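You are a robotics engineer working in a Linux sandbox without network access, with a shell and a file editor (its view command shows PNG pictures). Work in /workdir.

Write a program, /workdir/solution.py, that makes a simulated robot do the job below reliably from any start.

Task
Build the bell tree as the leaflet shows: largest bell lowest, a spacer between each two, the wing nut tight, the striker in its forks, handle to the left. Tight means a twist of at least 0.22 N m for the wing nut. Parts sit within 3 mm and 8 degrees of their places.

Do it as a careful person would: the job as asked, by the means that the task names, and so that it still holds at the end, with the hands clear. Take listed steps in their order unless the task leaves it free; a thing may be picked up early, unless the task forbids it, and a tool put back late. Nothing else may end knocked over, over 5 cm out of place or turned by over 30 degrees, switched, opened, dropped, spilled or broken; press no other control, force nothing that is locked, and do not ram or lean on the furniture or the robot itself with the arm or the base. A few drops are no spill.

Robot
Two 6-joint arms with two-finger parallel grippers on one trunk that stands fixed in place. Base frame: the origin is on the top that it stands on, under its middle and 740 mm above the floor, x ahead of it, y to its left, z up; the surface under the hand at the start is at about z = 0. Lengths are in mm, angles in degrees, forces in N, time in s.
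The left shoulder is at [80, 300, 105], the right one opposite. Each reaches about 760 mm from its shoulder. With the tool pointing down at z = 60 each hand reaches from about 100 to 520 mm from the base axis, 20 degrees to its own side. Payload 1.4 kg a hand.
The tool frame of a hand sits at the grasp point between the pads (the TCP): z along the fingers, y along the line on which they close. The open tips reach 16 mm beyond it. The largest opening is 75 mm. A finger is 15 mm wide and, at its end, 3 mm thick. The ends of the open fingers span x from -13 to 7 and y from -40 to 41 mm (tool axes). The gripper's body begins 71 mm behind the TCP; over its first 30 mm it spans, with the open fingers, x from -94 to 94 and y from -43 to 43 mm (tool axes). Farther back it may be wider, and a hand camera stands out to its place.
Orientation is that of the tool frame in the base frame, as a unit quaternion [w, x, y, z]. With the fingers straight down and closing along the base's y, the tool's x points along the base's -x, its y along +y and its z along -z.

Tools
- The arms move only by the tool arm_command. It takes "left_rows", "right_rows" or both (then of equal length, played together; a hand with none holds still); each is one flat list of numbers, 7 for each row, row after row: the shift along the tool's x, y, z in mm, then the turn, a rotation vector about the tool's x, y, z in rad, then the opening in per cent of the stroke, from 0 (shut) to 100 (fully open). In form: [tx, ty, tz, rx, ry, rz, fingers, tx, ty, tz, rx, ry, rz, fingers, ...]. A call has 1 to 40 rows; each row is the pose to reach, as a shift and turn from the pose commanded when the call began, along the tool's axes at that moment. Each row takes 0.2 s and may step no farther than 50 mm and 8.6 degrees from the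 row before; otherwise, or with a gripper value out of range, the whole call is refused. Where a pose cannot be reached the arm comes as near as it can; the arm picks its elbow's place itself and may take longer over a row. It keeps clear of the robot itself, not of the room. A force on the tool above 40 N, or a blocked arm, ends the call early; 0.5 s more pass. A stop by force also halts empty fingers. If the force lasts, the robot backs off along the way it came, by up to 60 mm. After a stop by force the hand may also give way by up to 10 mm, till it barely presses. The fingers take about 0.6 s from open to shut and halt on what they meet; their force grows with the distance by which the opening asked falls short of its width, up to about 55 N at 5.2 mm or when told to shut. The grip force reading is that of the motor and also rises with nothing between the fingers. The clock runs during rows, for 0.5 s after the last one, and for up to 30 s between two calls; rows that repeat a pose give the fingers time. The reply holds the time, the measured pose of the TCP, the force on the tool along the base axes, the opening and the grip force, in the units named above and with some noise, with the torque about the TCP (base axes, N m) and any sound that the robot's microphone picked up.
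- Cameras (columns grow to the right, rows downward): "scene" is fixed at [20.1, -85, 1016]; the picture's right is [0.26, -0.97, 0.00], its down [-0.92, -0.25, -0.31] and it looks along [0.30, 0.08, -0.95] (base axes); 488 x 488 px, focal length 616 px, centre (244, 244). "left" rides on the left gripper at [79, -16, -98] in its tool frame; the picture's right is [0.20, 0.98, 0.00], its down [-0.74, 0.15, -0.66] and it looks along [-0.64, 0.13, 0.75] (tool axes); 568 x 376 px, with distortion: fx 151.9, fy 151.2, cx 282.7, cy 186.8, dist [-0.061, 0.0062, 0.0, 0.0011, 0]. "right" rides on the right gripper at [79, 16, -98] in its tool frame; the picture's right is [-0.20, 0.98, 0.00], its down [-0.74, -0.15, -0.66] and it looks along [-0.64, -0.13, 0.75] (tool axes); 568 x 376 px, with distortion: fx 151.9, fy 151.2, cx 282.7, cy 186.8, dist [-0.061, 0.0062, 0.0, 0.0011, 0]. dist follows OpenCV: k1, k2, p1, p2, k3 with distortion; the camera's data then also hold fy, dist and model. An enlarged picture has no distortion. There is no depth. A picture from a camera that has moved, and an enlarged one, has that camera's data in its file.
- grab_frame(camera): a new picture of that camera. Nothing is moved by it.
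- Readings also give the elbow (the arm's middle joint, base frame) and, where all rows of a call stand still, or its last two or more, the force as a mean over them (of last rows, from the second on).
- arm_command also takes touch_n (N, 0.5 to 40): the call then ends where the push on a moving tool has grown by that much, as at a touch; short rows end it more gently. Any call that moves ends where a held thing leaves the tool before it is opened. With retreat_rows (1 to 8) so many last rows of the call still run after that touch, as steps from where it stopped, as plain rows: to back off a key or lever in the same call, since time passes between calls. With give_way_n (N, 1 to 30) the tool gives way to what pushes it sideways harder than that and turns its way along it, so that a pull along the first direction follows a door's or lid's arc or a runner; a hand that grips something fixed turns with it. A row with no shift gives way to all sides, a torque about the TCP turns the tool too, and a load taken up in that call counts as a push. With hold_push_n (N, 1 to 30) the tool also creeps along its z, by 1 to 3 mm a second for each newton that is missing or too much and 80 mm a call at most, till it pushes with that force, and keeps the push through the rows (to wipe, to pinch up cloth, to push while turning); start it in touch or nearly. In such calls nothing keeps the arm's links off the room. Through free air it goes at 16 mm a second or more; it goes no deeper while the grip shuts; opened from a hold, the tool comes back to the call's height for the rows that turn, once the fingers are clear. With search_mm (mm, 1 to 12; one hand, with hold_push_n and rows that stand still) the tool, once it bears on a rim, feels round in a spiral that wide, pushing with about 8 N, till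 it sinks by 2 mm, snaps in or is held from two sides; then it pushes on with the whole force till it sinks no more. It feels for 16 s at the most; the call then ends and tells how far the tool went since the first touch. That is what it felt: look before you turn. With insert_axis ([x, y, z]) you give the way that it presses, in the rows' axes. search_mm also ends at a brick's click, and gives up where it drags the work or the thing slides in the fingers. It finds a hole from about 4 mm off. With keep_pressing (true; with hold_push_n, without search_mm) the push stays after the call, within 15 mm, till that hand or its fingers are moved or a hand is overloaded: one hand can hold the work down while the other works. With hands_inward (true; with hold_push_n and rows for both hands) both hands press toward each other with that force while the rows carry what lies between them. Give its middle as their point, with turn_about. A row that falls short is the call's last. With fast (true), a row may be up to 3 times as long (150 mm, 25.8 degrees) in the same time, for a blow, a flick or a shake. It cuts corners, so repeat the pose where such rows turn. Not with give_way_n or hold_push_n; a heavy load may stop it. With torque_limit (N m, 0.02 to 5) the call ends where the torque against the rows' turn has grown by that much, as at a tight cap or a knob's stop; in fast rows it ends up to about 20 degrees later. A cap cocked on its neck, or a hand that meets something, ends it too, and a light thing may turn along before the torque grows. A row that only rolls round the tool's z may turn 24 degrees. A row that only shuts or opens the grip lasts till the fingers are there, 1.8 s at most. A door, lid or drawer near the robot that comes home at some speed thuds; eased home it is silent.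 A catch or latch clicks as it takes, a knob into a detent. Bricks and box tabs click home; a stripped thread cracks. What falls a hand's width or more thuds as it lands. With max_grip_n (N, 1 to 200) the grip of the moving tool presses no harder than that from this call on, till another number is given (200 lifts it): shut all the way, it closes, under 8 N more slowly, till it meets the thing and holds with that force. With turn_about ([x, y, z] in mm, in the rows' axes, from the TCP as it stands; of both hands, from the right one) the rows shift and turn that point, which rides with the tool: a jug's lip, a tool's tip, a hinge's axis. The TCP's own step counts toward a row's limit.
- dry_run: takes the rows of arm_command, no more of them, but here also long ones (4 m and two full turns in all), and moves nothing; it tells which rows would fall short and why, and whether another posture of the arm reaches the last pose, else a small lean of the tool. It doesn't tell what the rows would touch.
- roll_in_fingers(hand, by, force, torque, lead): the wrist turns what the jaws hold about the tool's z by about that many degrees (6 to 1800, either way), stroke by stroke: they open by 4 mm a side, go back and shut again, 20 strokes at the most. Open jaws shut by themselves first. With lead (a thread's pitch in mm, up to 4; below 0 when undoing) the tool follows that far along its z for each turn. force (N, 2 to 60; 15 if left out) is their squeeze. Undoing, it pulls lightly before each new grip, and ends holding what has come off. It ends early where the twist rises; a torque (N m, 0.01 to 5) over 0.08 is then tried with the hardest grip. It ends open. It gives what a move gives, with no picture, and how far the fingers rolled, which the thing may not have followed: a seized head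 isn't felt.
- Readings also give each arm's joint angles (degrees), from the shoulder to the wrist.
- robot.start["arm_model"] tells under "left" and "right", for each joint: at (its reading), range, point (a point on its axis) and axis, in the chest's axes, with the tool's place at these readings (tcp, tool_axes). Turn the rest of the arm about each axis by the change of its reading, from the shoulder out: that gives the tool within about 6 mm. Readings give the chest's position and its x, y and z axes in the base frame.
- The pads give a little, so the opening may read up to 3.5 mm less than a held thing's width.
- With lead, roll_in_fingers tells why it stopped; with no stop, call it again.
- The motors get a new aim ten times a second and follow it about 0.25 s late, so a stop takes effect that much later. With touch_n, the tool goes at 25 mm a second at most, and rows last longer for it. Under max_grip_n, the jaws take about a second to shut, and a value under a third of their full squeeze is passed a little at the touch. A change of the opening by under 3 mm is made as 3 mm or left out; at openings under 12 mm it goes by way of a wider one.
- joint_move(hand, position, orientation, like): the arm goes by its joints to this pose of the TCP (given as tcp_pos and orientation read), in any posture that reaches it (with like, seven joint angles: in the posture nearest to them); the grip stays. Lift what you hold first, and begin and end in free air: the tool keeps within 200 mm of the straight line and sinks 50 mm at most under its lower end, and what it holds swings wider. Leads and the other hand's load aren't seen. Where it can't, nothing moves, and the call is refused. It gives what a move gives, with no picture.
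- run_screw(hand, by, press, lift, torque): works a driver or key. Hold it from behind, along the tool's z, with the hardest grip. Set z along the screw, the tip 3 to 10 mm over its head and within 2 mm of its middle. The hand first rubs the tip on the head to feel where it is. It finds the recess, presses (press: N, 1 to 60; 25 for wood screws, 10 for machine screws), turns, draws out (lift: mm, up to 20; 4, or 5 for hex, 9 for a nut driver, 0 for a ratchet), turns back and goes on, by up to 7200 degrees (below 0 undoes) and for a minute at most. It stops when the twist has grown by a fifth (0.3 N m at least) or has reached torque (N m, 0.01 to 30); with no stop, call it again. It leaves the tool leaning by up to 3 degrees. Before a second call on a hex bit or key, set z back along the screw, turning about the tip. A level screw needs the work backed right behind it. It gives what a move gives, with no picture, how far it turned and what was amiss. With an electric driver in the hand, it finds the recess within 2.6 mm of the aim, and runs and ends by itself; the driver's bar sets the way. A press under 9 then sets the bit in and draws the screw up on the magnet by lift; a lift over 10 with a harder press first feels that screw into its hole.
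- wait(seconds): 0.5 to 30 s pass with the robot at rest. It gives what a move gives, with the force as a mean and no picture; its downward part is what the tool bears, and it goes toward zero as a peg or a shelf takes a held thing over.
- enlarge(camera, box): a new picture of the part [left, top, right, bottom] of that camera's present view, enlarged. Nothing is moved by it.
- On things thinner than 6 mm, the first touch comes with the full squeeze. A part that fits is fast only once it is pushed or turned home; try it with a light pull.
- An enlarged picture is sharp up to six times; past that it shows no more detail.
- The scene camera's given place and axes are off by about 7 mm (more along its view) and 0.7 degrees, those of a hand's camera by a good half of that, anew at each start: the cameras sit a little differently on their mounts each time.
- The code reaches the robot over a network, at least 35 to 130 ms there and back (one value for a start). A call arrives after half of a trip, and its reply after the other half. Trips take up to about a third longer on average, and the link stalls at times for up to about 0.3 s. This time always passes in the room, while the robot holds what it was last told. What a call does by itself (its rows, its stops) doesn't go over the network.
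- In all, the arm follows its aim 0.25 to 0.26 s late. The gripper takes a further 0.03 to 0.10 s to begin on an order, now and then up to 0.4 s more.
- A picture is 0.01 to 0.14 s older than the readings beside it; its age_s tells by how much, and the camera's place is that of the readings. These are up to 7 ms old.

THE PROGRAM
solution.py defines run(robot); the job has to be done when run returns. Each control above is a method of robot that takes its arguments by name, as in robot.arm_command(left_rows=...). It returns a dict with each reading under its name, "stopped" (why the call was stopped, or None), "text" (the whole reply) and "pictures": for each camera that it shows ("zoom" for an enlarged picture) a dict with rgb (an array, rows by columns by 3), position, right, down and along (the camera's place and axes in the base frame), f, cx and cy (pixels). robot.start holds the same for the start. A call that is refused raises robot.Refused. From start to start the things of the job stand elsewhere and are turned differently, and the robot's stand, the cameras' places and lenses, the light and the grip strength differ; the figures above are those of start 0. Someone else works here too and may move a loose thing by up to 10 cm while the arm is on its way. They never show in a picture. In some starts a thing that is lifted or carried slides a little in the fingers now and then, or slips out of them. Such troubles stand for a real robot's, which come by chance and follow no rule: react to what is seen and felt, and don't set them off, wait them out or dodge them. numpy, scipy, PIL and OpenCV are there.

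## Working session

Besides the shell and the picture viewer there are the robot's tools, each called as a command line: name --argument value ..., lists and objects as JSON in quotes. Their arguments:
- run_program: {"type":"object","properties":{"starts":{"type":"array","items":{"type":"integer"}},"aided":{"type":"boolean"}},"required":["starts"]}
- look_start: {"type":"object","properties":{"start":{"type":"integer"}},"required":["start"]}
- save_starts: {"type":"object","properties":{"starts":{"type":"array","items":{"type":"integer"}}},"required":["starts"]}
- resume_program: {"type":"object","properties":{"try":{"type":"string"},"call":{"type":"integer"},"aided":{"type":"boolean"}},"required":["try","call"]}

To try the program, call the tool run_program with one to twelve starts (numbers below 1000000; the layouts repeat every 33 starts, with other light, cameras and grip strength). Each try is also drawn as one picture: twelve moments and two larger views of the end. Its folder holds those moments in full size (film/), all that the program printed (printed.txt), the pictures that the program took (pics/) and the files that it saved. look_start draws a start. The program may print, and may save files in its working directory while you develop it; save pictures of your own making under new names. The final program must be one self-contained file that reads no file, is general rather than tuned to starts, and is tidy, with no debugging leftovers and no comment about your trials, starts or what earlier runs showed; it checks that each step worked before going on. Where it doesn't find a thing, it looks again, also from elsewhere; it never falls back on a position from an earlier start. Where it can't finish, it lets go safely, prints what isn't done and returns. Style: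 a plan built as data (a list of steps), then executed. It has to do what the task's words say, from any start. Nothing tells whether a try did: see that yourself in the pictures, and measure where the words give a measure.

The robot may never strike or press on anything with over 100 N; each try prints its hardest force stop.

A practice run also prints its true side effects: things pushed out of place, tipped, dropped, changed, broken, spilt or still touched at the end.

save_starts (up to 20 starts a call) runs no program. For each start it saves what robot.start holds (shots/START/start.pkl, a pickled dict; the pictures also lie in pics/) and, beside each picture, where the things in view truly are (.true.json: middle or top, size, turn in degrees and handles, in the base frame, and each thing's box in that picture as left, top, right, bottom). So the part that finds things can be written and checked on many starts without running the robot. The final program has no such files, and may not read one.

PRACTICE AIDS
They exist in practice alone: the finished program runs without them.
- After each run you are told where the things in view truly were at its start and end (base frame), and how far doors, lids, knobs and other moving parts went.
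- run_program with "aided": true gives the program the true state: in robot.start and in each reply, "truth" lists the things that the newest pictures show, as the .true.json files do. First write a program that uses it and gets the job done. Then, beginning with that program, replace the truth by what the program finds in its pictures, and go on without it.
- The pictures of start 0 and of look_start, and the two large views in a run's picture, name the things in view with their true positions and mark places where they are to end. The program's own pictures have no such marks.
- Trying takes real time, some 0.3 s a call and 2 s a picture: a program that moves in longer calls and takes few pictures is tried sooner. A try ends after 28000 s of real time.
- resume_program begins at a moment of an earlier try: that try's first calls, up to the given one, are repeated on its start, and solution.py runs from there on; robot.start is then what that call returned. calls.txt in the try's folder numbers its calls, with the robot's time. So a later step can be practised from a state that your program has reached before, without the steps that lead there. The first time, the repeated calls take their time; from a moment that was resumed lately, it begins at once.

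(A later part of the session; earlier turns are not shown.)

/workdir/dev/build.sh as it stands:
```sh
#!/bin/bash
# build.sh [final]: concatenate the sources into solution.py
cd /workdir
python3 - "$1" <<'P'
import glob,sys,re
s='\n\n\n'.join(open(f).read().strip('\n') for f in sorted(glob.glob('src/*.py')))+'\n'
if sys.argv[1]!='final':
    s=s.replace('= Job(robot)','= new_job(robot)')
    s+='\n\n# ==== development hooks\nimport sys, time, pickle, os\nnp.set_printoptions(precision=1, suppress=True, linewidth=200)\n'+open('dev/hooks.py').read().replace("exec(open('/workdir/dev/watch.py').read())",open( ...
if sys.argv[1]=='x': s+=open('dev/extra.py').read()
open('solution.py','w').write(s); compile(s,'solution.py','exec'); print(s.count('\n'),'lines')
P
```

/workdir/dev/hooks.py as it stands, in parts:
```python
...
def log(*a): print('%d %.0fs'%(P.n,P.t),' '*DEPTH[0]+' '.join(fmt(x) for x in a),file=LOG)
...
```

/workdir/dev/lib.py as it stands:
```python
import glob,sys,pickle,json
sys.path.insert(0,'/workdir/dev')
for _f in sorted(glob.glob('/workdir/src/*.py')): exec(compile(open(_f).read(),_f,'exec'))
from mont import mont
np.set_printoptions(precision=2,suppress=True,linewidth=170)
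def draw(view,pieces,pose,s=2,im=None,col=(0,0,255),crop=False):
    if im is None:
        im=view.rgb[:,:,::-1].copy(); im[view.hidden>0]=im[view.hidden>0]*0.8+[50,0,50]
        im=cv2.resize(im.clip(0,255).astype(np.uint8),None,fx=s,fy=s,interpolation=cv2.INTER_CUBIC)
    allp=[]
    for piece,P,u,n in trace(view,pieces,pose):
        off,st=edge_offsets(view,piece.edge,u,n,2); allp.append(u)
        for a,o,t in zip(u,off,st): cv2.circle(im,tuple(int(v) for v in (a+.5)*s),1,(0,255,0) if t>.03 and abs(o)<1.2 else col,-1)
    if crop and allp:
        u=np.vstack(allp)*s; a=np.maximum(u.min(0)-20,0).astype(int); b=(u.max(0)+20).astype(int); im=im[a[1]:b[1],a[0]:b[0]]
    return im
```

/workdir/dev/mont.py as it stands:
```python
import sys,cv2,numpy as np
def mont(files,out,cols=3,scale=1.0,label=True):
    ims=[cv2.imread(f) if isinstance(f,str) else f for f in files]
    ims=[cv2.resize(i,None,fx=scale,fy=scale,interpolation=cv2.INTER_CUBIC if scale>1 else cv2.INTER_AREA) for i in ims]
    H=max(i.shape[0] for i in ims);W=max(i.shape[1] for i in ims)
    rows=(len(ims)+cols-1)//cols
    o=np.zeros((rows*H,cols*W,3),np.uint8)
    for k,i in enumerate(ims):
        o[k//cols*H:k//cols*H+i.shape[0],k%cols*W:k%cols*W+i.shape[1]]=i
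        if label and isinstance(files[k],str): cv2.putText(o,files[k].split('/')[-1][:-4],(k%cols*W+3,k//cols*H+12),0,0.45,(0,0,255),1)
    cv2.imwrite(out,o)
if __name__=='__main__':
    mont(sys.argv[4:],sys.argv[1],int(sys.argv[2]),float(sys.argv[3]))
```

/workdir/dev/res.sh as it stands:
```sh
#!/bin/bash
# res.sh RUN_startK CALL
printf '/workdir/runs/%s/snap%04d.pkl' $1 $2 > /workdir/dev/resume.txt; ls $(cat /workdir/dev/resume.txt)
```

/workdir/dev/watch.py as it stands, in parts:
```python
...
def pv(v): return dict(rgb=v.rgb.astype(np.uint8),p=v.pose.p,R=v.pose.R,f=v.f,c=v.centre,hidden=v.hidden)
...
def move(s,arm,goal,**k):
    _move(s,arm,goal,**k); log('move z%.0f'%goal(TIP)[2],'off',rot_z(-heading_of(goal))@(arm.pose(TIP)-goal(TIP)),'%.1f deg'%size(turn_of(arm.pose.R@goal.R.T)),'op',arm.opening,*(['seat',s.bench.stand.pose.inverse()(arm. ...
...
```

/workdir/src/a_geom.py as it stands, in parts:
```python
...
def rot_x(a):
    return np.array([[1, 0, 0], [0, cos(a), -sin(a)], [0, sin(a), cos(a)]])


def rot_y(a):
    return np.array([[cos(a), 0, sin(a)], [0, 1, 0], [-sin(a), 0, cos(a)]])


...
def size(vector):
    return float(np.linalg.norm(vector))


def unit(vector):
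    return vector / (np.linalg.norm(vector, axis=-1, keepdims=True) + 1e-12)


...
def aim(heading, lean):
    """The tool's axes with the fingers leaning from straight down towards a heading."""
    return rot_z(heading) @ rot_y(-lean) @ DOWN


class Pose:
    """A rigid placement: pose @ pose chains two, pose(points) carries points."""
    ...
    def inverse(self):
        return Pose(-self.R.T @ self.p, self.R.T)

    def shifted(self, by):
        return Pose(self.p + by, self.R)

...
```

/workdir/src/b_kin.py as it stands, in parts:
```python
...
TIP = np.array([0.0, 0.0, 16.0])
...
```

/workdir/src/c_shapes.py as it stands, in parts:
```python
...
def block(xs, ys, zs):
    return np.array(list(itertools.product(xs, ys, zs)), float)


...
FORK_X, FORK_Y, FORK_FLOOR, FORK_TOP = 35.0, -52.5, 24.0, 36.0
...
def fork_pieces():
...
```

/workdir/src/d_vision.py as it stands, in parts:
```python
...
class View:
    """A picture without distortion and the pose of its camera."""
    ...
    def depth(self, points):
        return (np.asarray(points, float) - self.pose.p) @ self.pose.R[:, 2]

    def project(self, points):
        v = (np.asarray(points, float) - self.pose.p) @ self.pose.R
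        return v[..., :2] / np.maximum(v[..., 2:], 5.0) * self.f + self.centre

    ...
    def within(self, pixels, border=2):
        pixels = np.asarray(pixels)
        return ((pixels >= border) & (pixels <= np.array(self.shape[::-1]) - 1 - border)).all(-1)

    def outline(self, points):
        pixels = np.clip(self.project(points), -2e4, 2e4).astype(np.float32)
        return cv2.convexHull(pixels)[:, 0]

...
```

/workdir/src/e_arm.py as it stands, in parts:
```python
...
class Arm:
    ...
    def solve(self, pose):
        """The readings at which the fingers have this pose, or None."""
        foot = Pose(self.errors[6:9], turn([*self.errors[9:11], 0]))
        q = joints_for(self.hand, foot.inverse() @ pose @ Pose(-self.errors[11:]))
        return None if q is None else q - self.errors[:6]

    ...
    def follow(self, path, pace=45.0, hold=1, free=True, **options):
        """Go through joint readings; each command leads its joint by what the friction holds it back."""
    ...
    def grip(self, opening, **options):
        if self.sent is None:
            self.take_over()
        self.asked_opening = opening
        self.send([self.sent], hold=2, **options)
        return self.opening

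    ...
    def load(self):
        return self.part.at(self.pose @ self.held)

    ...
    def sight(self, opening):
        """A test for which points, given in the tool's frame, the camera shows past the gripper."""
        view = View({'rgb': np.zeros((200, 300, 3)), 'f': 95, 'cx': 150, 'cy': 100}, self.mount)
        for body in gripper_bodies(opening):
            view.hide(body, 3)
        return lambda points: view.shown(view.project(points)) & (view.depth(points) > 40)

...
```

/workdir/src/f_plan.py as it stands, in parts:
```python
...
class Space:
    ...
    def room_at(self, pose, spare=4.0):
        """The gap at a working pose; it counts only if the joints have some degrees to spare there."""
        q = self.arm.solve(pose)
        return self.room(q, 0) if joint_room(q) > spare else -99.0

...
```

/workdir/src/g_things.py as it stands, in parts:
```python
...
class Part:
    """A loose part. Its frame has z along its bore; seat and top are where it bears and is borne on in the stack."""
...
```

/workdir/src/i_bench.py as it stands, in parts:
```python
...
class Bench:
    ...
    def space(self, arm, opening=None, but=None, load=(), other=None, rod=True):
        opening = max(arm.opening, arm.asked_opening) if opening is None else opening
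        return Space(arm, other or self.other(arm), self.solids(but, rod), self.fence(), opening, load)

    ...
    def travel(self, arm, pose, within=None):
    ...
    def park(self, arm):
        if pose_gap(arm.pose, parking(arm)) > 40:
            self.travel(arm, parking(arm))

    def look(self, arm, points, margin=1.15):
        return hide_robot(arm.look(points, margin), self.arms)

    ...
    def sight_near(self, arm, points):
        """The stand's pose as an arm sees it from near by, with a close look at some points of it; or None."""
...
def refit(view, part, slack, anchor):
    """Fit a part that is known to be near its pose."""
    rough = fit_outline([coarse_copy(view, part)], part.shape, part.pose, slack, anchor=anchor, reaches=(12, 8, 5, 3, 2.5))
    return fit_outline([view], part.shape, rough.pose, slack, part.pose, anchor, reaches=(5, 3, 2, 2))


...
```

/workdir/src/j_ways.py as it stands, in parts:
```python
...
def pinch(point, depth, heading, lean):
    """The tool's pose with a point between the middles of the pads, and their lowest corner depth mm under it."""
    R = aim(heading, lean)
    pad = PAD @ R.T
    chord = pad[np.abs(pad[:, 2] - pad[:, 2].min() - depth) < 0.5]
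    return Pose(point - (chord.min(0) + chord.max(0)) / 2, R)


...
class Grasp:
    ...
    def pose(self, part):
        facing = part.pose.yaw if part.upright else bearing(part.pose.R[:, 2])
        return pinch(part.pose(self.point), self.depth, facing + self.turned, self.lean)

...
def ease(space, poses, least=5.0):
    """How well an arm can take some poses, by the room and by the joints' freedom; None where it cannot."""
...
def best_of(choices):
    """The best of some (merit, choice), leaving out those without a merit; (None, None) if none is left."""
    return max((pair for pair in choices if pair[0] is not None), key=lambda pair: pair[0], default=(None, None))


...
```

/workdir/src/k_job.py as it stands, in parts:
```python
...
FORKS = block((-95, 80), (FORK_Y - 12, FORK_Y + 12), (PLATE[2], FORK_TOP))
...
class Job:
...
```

View /tmp/m.png

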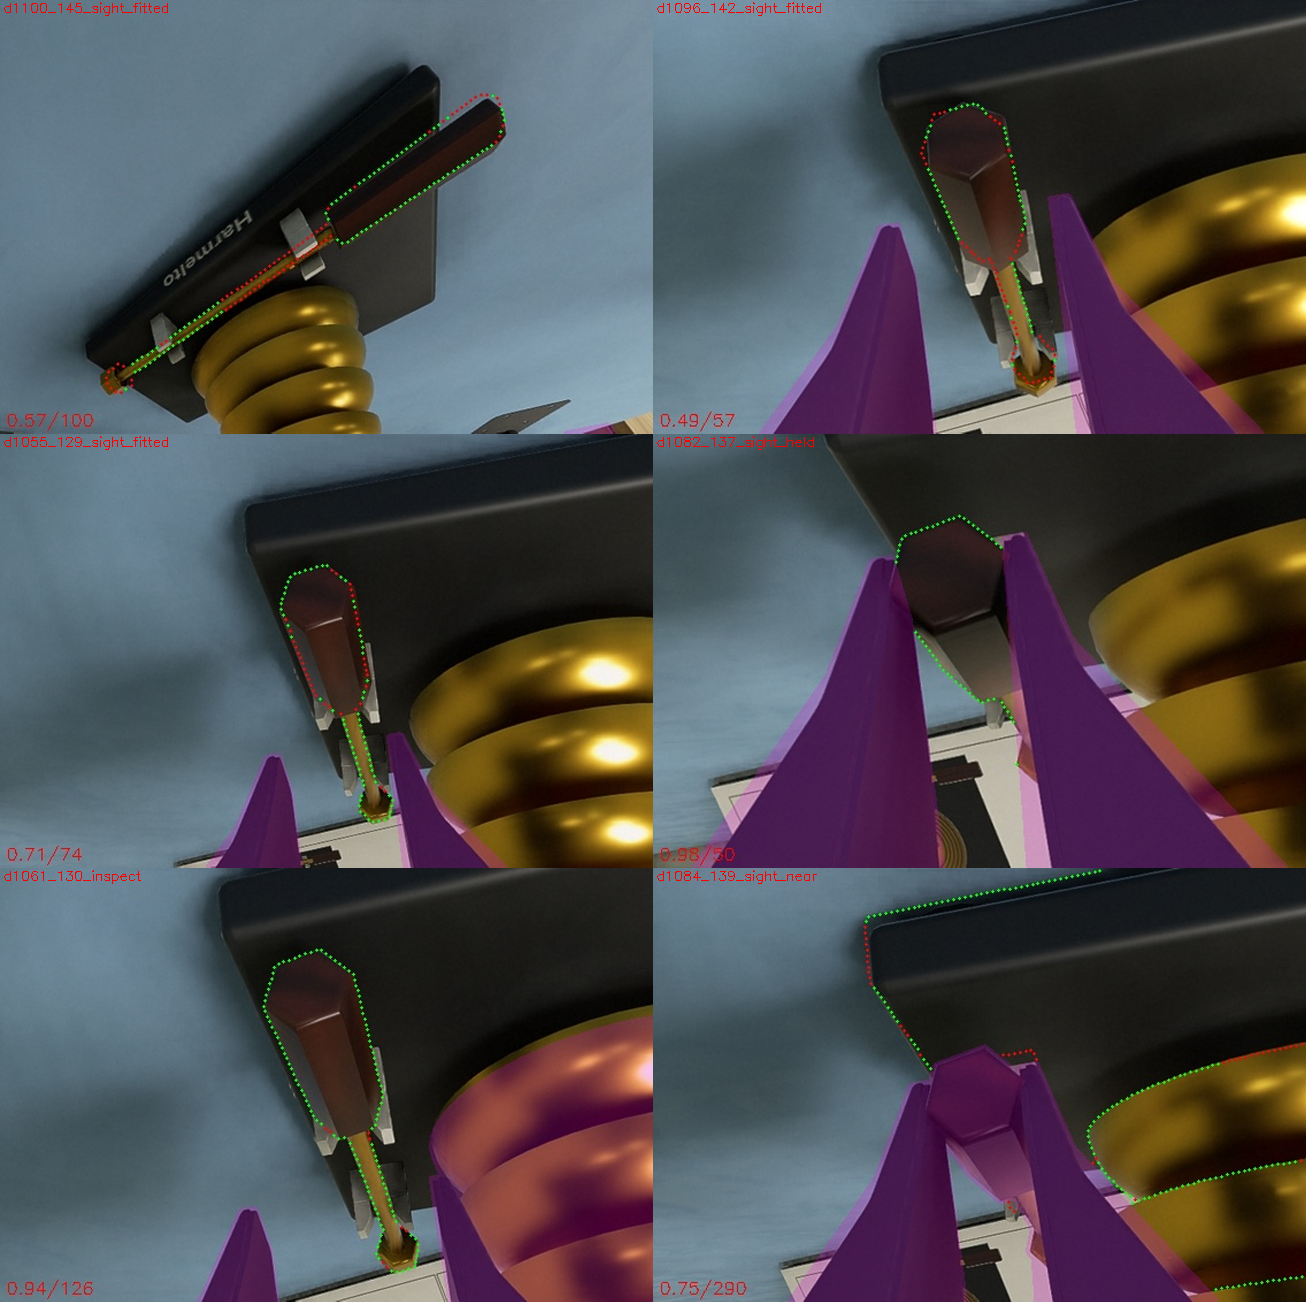

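```bash
cd /workdir; ls shots/0 shots/0/pics start0/pics; cat shots/14/pics/*scene.true.json | head -c 1500; echo; cat start0/pics/000_scene.json | head -c 1500; ls runs/031_start14/pics | tail -12
```

```text
shots/0:
pics
start.pkl

shots/0/pics:
000_left.json
000_left.png
000_left.true.json
000_right.json
000_right.png
000_right.true.json
000_scene.json
000_scene.png
000_scene.true.json

start0/pics:
000_left.json
000_left.png
000_right.json
000_right.png
000_scene.json
000_scene.png
{"time_s": 0.0, "things": [{"name": "bell tree stand", "centre": [392.0, -124.0, 89.0], "size": [170.0, 137.0, 178.0], "yaw": 23.0, "tilt": 0, "foot_top_z": [0.0, 178.0], "box": [193, 198, 257, 274]}, {"name": "cup bell", "centre": [605.0, -189.0, 18.0], "size": [96.0, 96.0, 35.0], "yaw": -46.0, "tilt": 0, "foot_top_z": [0.0, 35.0], "box": [266, 146, 308, 185]}, {"name": "spacer", "centre": [223.0, -196.0, 5.0], "size": [19.0, 19.0, 10.0], "yaw": -9.0, "tilt": 0, "foot_top_z": [0.0, 10.0], "box": [220, 314, 230, 324]}, {"name": "cup bell", "centre": [211.0, 131.0, 17.0], "size": [88.0, 88.0, 33.0], "yaw": -36.0, "tilt": 0, "foot_top_z": [0.0, 33.0], "box": [62, 248, 103, 288]}, {"name": "spacer", "centre": [216.0, -47.0, 5.0], "size": [19.0, 19.0, 10.0], "yaw": -69.0, "tilt": 0, "foot_top_z": [0.0, 10.0], "box": [154, 291, 164, 300]}, {"name": "cup bell", "centre": [584.0, -367.0, 16.0], "size": [80.0, 80.0, 31.0], "yaw": -44.0, "tilt": 0, "foot_top_z": [0.0, 31.0], "box": [341, 184, 376, 217]}, {"name": "spacer", "centre": [197.0, -117.0, 5.0], "size": [19.0, 19.0, 10.0], "yaw": -24.0, "tilt": 0, "foot_top_z": [0.0, 10.0], "box": [181, 311, 190, 321]}, {"name": "cup bell", "centre": [370.0, 95.0, 15.0], "size": [72.0, 72.0, 29.0], "yaw": -23.0, "tilt": 0, "foot_top_z": [0.0, 29.0], "box":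 [113, 195, 146, 226]}, {"name": "spacer", "centre": [79.0, -56.0, 5.0], "size": [19.0, 19.0, 10.0], "yaw": 121.0, "tilt": 0, "foot_top_z": [0.0, 10.0], "box": [130, 353, 140, 363]}, {"name"
{"position": [20.1, -85.0, 1016.0], "right": [0.2616, -0.9652, 0.0], "down": [-0.9165, -0.2484, -0.3136], "along": [0.3027, 0.082, -0.9496], "f": 616.4, "cx": 244.0, "cy": 244.0, "age_s": 0.136}994_zoom.json
994_zoom.png
995_zoom.json
995_zoom.png
996_zoom.json
996_zoom.png
997_zoom.json
997_zoom.png
998_zoom.json
998_zoom.png
999_zoom.json
999_zoom.png
```

```bash
cd /workdir; cat > /tmp/t2.py <<'E'
import sys; sys.path.insert(0,'/workdir/dev')
from lib import *
R='/workdir/runs/031_start14/'
d=pickle.load(open(R+'near1099.pkl','rb'))
ims=[]
for name in ('near1099.pkl','near0655.pkl','near1036.pkl'):
    d=pickle.load(open(R+name,'rb')); st=Pose(*d['out'])
    for v in d['views']:
        view=View({'rgb':v['rgb'],'f':v['f'],'cx':v['c'][0]+.5,'cy':v['c'][1]+.5},Pose(v['p'],v['R']))
        for fx in (-35,35):
            c=view.project(st([fx,FORK_Y,26])); r=view.f*20/view.depth(st([fx,FORK_Y,26]))
            if not view.within(c) or r<25: continue
            s=200/r; M=np.array([[s,0,200-s*c[0]],[0,s,200-s*c[1]]])
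            im=cv2.warpAffine((np.clip(view.rgb[:,:,::-1]/255,0,1)**.6*255).astype(np.uint8),M,(400,400),flags=cv2.INTER_CUBIC)
            for p in fork_pieces():
                h=view.outline(st(p.points))@M[:,:2].T+M[:,2]; cv2.polylines(im,[h.astype(np.int32)],True,(0,0,255),1)
            ims.append(im[::-1,::-1])
print(len(ims)); ims=ims[:6]+[np.zeros((400,400,3),np.uint8)]*(6-len(ims))
cv2.imwrite('/tmp/m.png',np.vstack([np.hstack(ims[:3]),np.hstack(ims[3:6])]))
E
python3 /tmp/t2.py
```

```text
6
```

View /tmp/m.png

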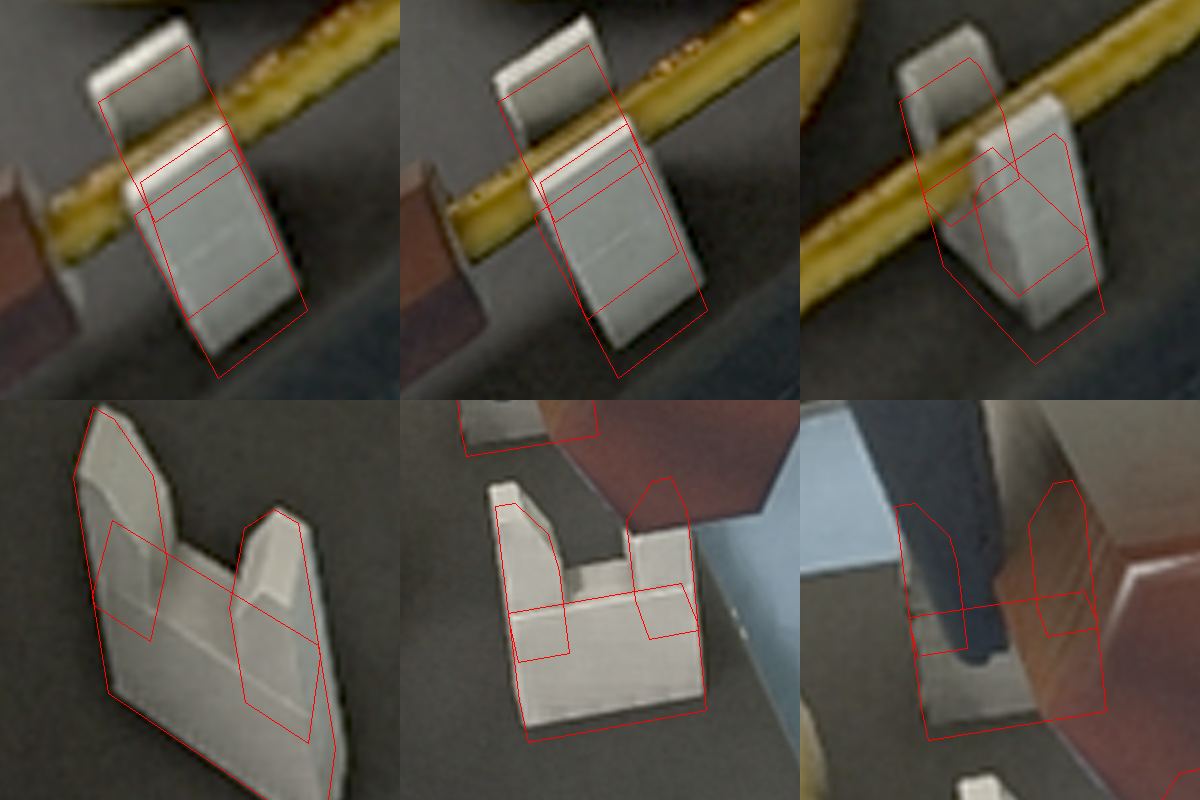

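View /workdir/start0/pics/000_scene.png

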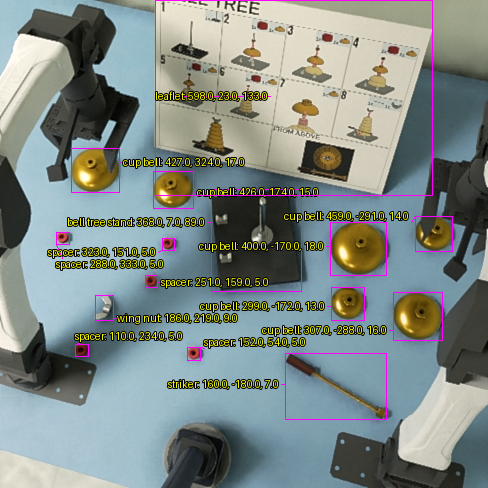

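```bash
cd /workdir; cat > /tmp/t2.py <<'E'
import sys; sys.path.insert(0,'/workdir/dev')
from lib import *
R='/workdir/runs/031_start14/'
def mk(v): 
    view=View({'rgb':v['rgb'],'f':v['f'],'cx':v['c'][0]+.5,'cy':v['c'][1]+.5},Pose(v['p'],v['R'])); view.hidden=v['hidden']; return view
ims=[]
for name in ('near1099.pkl','near1095.pkl','near1054.pkl'):
    d=pickle.load(open(R+name,'rb')); st=Pose(*d['out']); view=mk(d['views'][1]); view.pose=st.inverse()@view.pose
    best=None
    for pitch in (0,4,8):
      for roll in (0,20,40):
        p=Part('striker',Pose([-5,FORK_Y,27+pitch*.7],rot_y(pitch)@rot_x(roll)))
        f=refit(view,p,(6,1,4,15,5,1),p.middle)
        if best is None or f.support>best.support: best=f
    print(name,best.pose.p,best.support,best.count,'pitch',np.degrees(np.arcsin(best.pose.R[2,0])),'yaw',best.pose.yaw)
    ims.append(draw(view,p.shape,best.pose,s=1)[::-1,::-1])
cv2.imwrite('/tmp/m.png',np.hstack(ims[:2]))
E
python3 /tmp/t2.py; ls pics dev | head -60
```

```text
near1099.pkl [ -4.44 -52.34  32.44] 0.9371428571428572 164 pitch 0.24723008810744754 yaw 0.08765012967373997
near1095.pkl [-11.25 -52.27  34.01] 0.9464285714285714 106 pitch 0.01592305993016501 yaw -0.24103607137946007
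near1054.pkl [ -4.61 -52.07  33.21] 0.9411764705882353 96 pitch -1.2222241182750069 yaw 0.30431089284076185
dev:
__pycache__
ba.pkl
ba.py
base.py
build.sh
cal.pkl
cal.py
dims.py
ed.py
errfit.py
exp.py
extra.py
fitkin.py
hooks.py
kin.py
lib.py
m.png
mont.py
ov.py
p.sh
reach.py
rec.py
res.sh
resume.txt
state0.pkl
state0b.pkl
state6.pkl
state6b.pkl
state6c.pkl
survey.py
sv0.png
sv1.png
sv2.png
t1.py
tipfit.py
tnear.py
tplan.out
tplan.py
trec.py
v9.py
watch.py
x_servo.py

pics:
```

View /tmp/m.png

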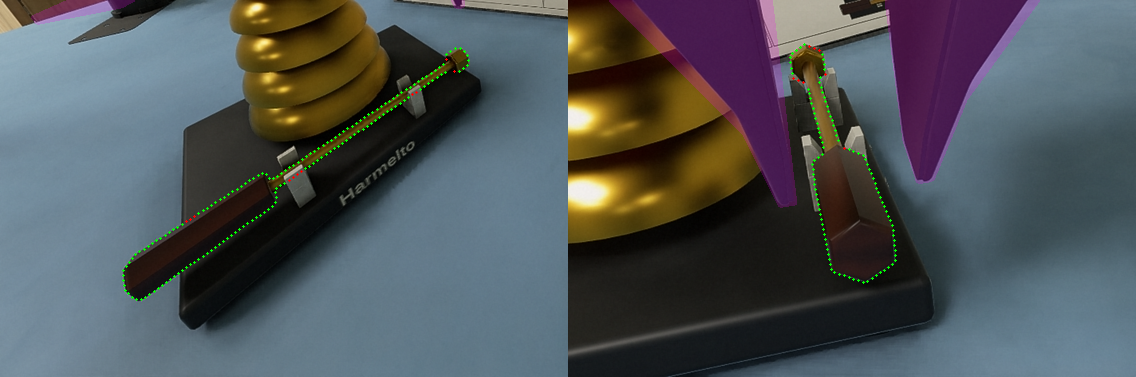

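```bash
cd /workdir; cat > dev/extra.py <<'E'

def xclear(s):
    b=s.bench; arm=b.arms[1]; st=b.stand.pose
    L=b.leaflet
    for k,(x,z) in enumerate([(-100,45),(100,45),(150,130)]):
        pts=L(block((x-70,x+70),[0],(z-45,z+45))*[1,0,1]+block([0,0],[0],(z-45,z+45))[:,[0,2,1]]*[0,.57,0])
        v=arm.look(pts); cv2.imwrite('leaf%d.png'%k,v.rgb[::-1,::-1,::-1])
    striker=b.fitted[-1]; sp=b.space(arm,0,but=striker); arm.grip(0)
    cands=[]
    for x in (-20,0,-10):
      for h in range(-100,101,10):
        for lean in (10,20,30,40):
            tool=pinch(st([x,FORK_Y,35]),0.3,st.yaw+h,lean)
            cands.append((ease(sp,[tool,tool.shifted(30*Z),tool.shifted(-5*Z)],2),(x,h,lean)))
    m,(x,h,lean)=best_of(cands); log('press',m,x,h,lean)
    b.travel(arm,pinch(st([x,FORK_Y,65]),0.3,st.yaw+h,lean),within=2)
    st=b.sight_near(arm,FORKS) or st
    tool=pinch(st([x,FORK_Y,35]),0.3,st.yaw+h,lean)
    s.move(arm,tool.shifted(4*Z),within=1)
    v=arm.look(st(FORKS)); cv2.imwrite('before.png',v.rgb[::-1,::-1,::-1])
    for d in (4,8,12,16,20,25,30,35,40,46):
        if not arm.follow([arm.solve(tool.shifted(-d*Z))],hold=3,free=False): break
        log('depth',d,st.inverse()(arm.pose(TIP))-st.inverse()(tool(TIP)),'F',np.array(arm.reply['right_mean force']))
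        if arm.reply['right_mean force'][2]>33: break
    v=arm.look(st(FORKS)); cv2.imwrite('after.png',v.rgb[::-1,::-1,::-1])
    s.move(arm,tool.shifted(40*Z)); b.park(arm)
Job.clear_hands=xclear
E
dev/build.sh x; dev/res.sh 031_start14 1100
```

```text
2411 lines
/workdir/runs/031_start14/snap1100.pkl
```

resume_program --try "031_start14" --call 1100

```text
start 14: the program ran to its end; ended at 1484 s after 30 calls; force stops 0; side effects: none; picture: runs/032_start14/film.png
truly, at the start (base frame, mm): bell tree stand middle [392.0, -124.0, 89.0], turned 23.0 degrees; cup bell middle [605.0, -189.0, 18.0], turned -46.0 degrees; spacer middle [223.0, -196.0, 5.0], turned -9.0 degrees; cup bell middle [211.0, 131.0, 17.0], turned -36.0 degrees; spacer middle [216.0, -47.0, 5.0], turned -69.0 degrees; cup bell middle [584.0, -367.0, 16.0], turned -44.0 degrees; spacer middle [197.0, -117.0, 5.0], turned -24.0 degrees; cup bell middle [370.0, 95.0, 15.0], turned -23.0 degrees; spacer middle [79.0, -56.0, 5.0], turned 121.0 degrees; cup bell middle [662.0, -318.0, 14.0], turned -45.0 degrees; spacer middle [122.0, 96.0, 5.0], turned -49.0 degrees; cup bell middle [486.0, -264.0, 13.0], turned -47.0 degrees; striker middle [329.0, -389.0, 7.0], turned -8.0 degrees; wing nut middle [247.0, -19.0, 11.0], turned -52.0 degrees; leaflet middle [664.0, -12.0, 133.0], turned -44.0 degrees
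truly, at the end (base frame, mm): bell tree stand middle [392.0, -124.0, 89.0], turned 23.0 degrees; cup bell middle [387.0, -111.0, 43.0], turned -46.0 degrees; cup bell middle [387.0, -112.0, 65.0], turned -104.0 degrees; cup bell middle [387.0, -112.0, 87.0], turned -37.0 degrees; cup bell middle [387.0, -112.0, 109.0], turned -63.0 degrees; cup bell middle [387.0, -112.0, 131.0], turned -71.0 degrees; cup bell middle [387.0, -112.0, 153.0], turned -44.0 degrees; striker middle [414.0, -172.0, 32.0], turned 23.0 degrees; wing nut middle [387.0, -112.0, 176.0], turned -149.0 degrees
[ WARN:0@1109.906] global loadsave.cpp:1063 imwrite_ Unsupported depth image for selected encoder is fallbacked to CV_8U.
The bell tree is built.
```

```bash
cd /workdir; R=runs/032_start14; cat $R/log.txt | cut -c1-200; python3 dev/mont.py /tmp/m.png 2 1.2 $R/leaf0.png $R/leaf1.png $R/leaf2.png $R/before.png $R/after.png
```

```text
1100 0s STEP take the hands away
1104 1448s press 19.73 -10 70 40
1109 1453s sight_near -> <[ 395.1 -127.3    0.3] y23 t1> 0.73/161 0.69/385 
1116 1462s move z41 off [0.4 1.4 0.1] 0.3 deg op 0.00 F [-3.2 -0.2 -0.2]
1118 1464s depth 4 [0.1 0.8 0.8] F [ 0.4 -1.1  3.4]
1119 1465s depth 8 [0.3 0.7 0.6] F [ 0.5 -1.6  7.1]
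1120 1467s depth 12 [ 2.7 -0.4 -1. ] F [ 0.9 -3.1  9.8]
1121 1468s depth 16 [ 4.6 -1.6 -2. ] F [ 0.6 -3.3  9.8]
1122 1470s depth 20 [ 6.5 -3.7 -4. ] F [ 0.3 -3.5 10.7]
1123 1472s depth 25 [ 6.5 -3.7 -4.2] F [ 0.7 -5.2 14.3]
1124 1473s depth 30 [ 6.6 -3.8 -4.6] F [-0.1 -5.9 16.4]
1125 1475s depth 35 [ 6.5 -3.9 -5.3] F [-0.7 -7.  18.9]
1126 1476s depth 40 [ 6.6 -4.  -5.6] F [-1.5 -7.8 20.7]
1127 1478s depth 46 [ 6.7 -4.4 -5.8] F [-2.3 -9.1 22.9]
1129 1480s move z77 off [-0.2 -0.6  0.2] 0.6 deg op 0.00 F [-0.1 -0.3 -1.1]
1130 1484s END cpu 2
```

View /tmp/m.png

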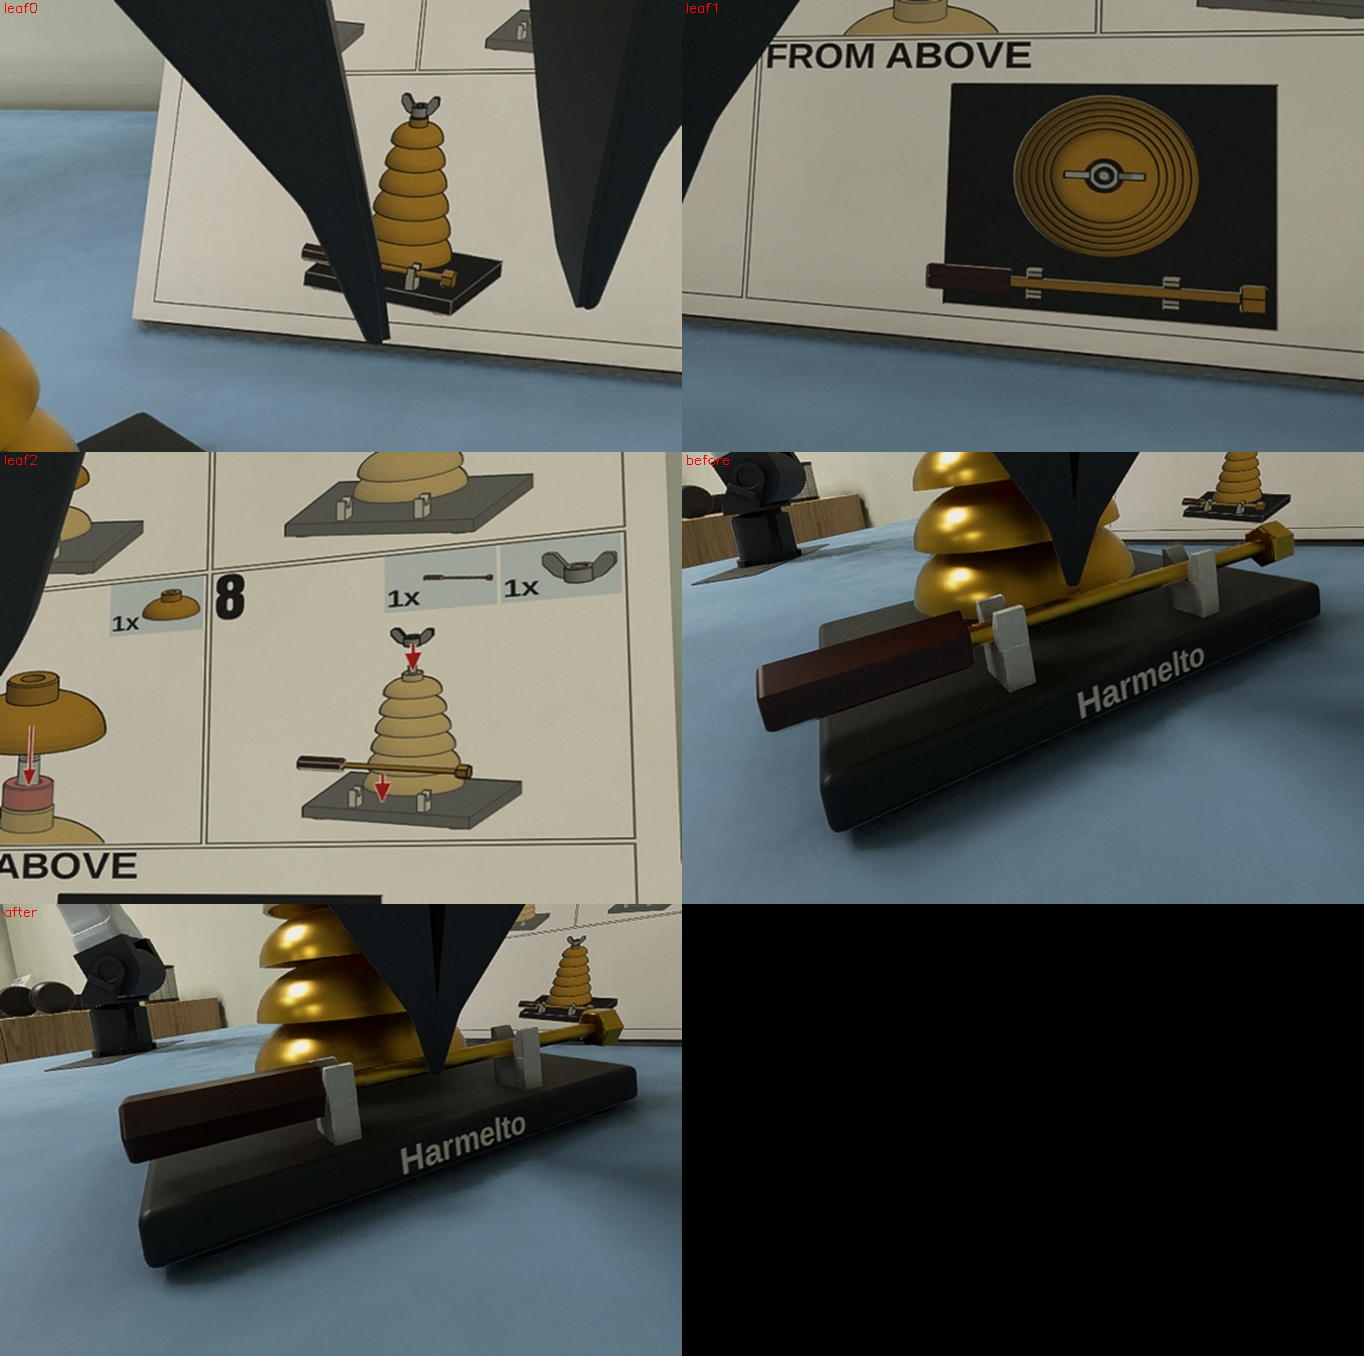

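```bash
cd /workdir; cat > dev/extra.py <<'E'

def xclear(s):
    b=s.bench; arm=b.arms[1]; st=b.stand.pose
    L=b.leaflet; arm.grip(75)
    def panel(x,z,w,h): return L(np.array([(x+dx,(z+dz)*.57,z+dz) for dx in (-w,w) for dz in (-h,h)]))
    for k,(x,z) in enumerate([(-100,30),(-100,30),(100,40)]):
        pts=panel(x,z,35,18); best=(None,1e9); sp=b.space(arm); sees=arm.sight(75)
        for _ in range(3000):
            h=L.yaw+90+b.random.normal(0,30); lean=b.random.uniform(10,60)
            pose=Pose(pts.mean(0)+L.R@[b.random.normal(0,60),-b.random.uniform(20,120),b.random.uniform(20,150)],aim(h,lean))
            if sees(pose.inverse()(pts)).all():
                e=pose(arm.mount.p)-pts.mean(0); d=size(e)/max(unit(e)@L.R@unit(np.array([0,-1,.57])),.1)**2
                if d<best[1] and sp.room_at(pose)>18: best=(pose,d)
        log('best',best)
        b.travel(arm,best[0])
        v=arm.look(pts,1.2); pickle.dump(dict(pv(v),L=(L.p,L.R)),open('leaf%d.pkl'%k,'wb')); cv2.imwrite('leaf%d.png'%k,v.rgb[::-1,::-1,::-1].astype(np.uint8))
    b.park(arm)
Job.clear_hands=xclear
E
dev/build.sh x
```

```text
2402 lines
```

resume_program --try "031_start14" --call 1100

```text
start 14: the program ran to its end; ended at 1463 s after 8 calls; force stops 0; side effects: none; picture: runs/033_start14/film.png
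truly, at the start (base frame, mm): bell tree stand middle [392.0, -124.0, 89.0], turned 23.0 degrees; cup bell middle [605.0, -189.0, 18.0], turned -46.0 degrees; spacer middle [223.0, -196.0, 5.0], turned -9.0 degrees; cup bell middle [211.0, 131.0, 17.0], turned -36.0 degrees; spacer middle [216.0, -47.0, 5.0], turned -69.0 degrees; cup bell middle [584.0, -367.0, 16.0], turned -44.0 degrees; spacer middle [197.0, -117.0, 5.0], turned -24.0 degrees; cup bell middle [370.0, 95.0, 15.0], turned -23.0 degrees; spacer middle [79.0, -56.0, 5.0], turned 121.0 degrees; cup bell middle [662.0, -318.0, 14.0], turned -45.0 degrees; spacer middle [122.0, 96.0, 5.0], turned -49.0 degrees; cup bell middle [486.0, -264.0, 13.0], turned -47.0 degrees; striker middle [329.0, -389.0, 7.0], turned -8.0 degrees; wing nut middle [247.0, -19.0, 11.0], turned -52.0 degrees; leaflet middle [664.0, -12.0, 133.0], turned -44.0 degrees
truly, at the end (base frame, mm): bell tree stand middle [392.0, -124.0, 89.0], turned 23.0 degrees; cup bell middle [387.0, -112.0, 43.0], turned -46.0 degrees; cup bell middle [387.0, -112.0, 65.0], turned -104.0 degrees; cup bell middle [387.0, -112.0, 87.0], turned -37.0 degrees; cup bell middle [387.0, -112.0, 109.0], turned -63.0 degrees; cup bell middle [387.0, -112.0, 131.0], turned -71.0 degrees; cup bell middle [387.0, -112.0, 153.0], turned -44.0 degrees; striker middle [408.0, -175.0, 32.0], turned 22.0 degrees; wing nut middle [387.0, -112.0, 176.0], turned -149.0 degrees
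The bell tree is built.
```

```bash
cd /workdir; R=runs/033_start14; cat $R/log.txt | cut -c1-200; python3 dev/mont.py /tmp/m.png 2 1.4 $R/leaf0.png $R/leaf1.png $R/leaf2.png
```

```text
1100 0s STEP take the hands away
1101 1448s best [<[536.6 -48.2 128.1] y-122 t127> 216.37]
1103 1451s best [<[512.1 -21.8 139. ] y-109 t126> 209.82]
1105 1454s best [<[ 665.3 -229.4   89. ] y-176 t131> 179.53]
1108 1463s END cpu 3
```

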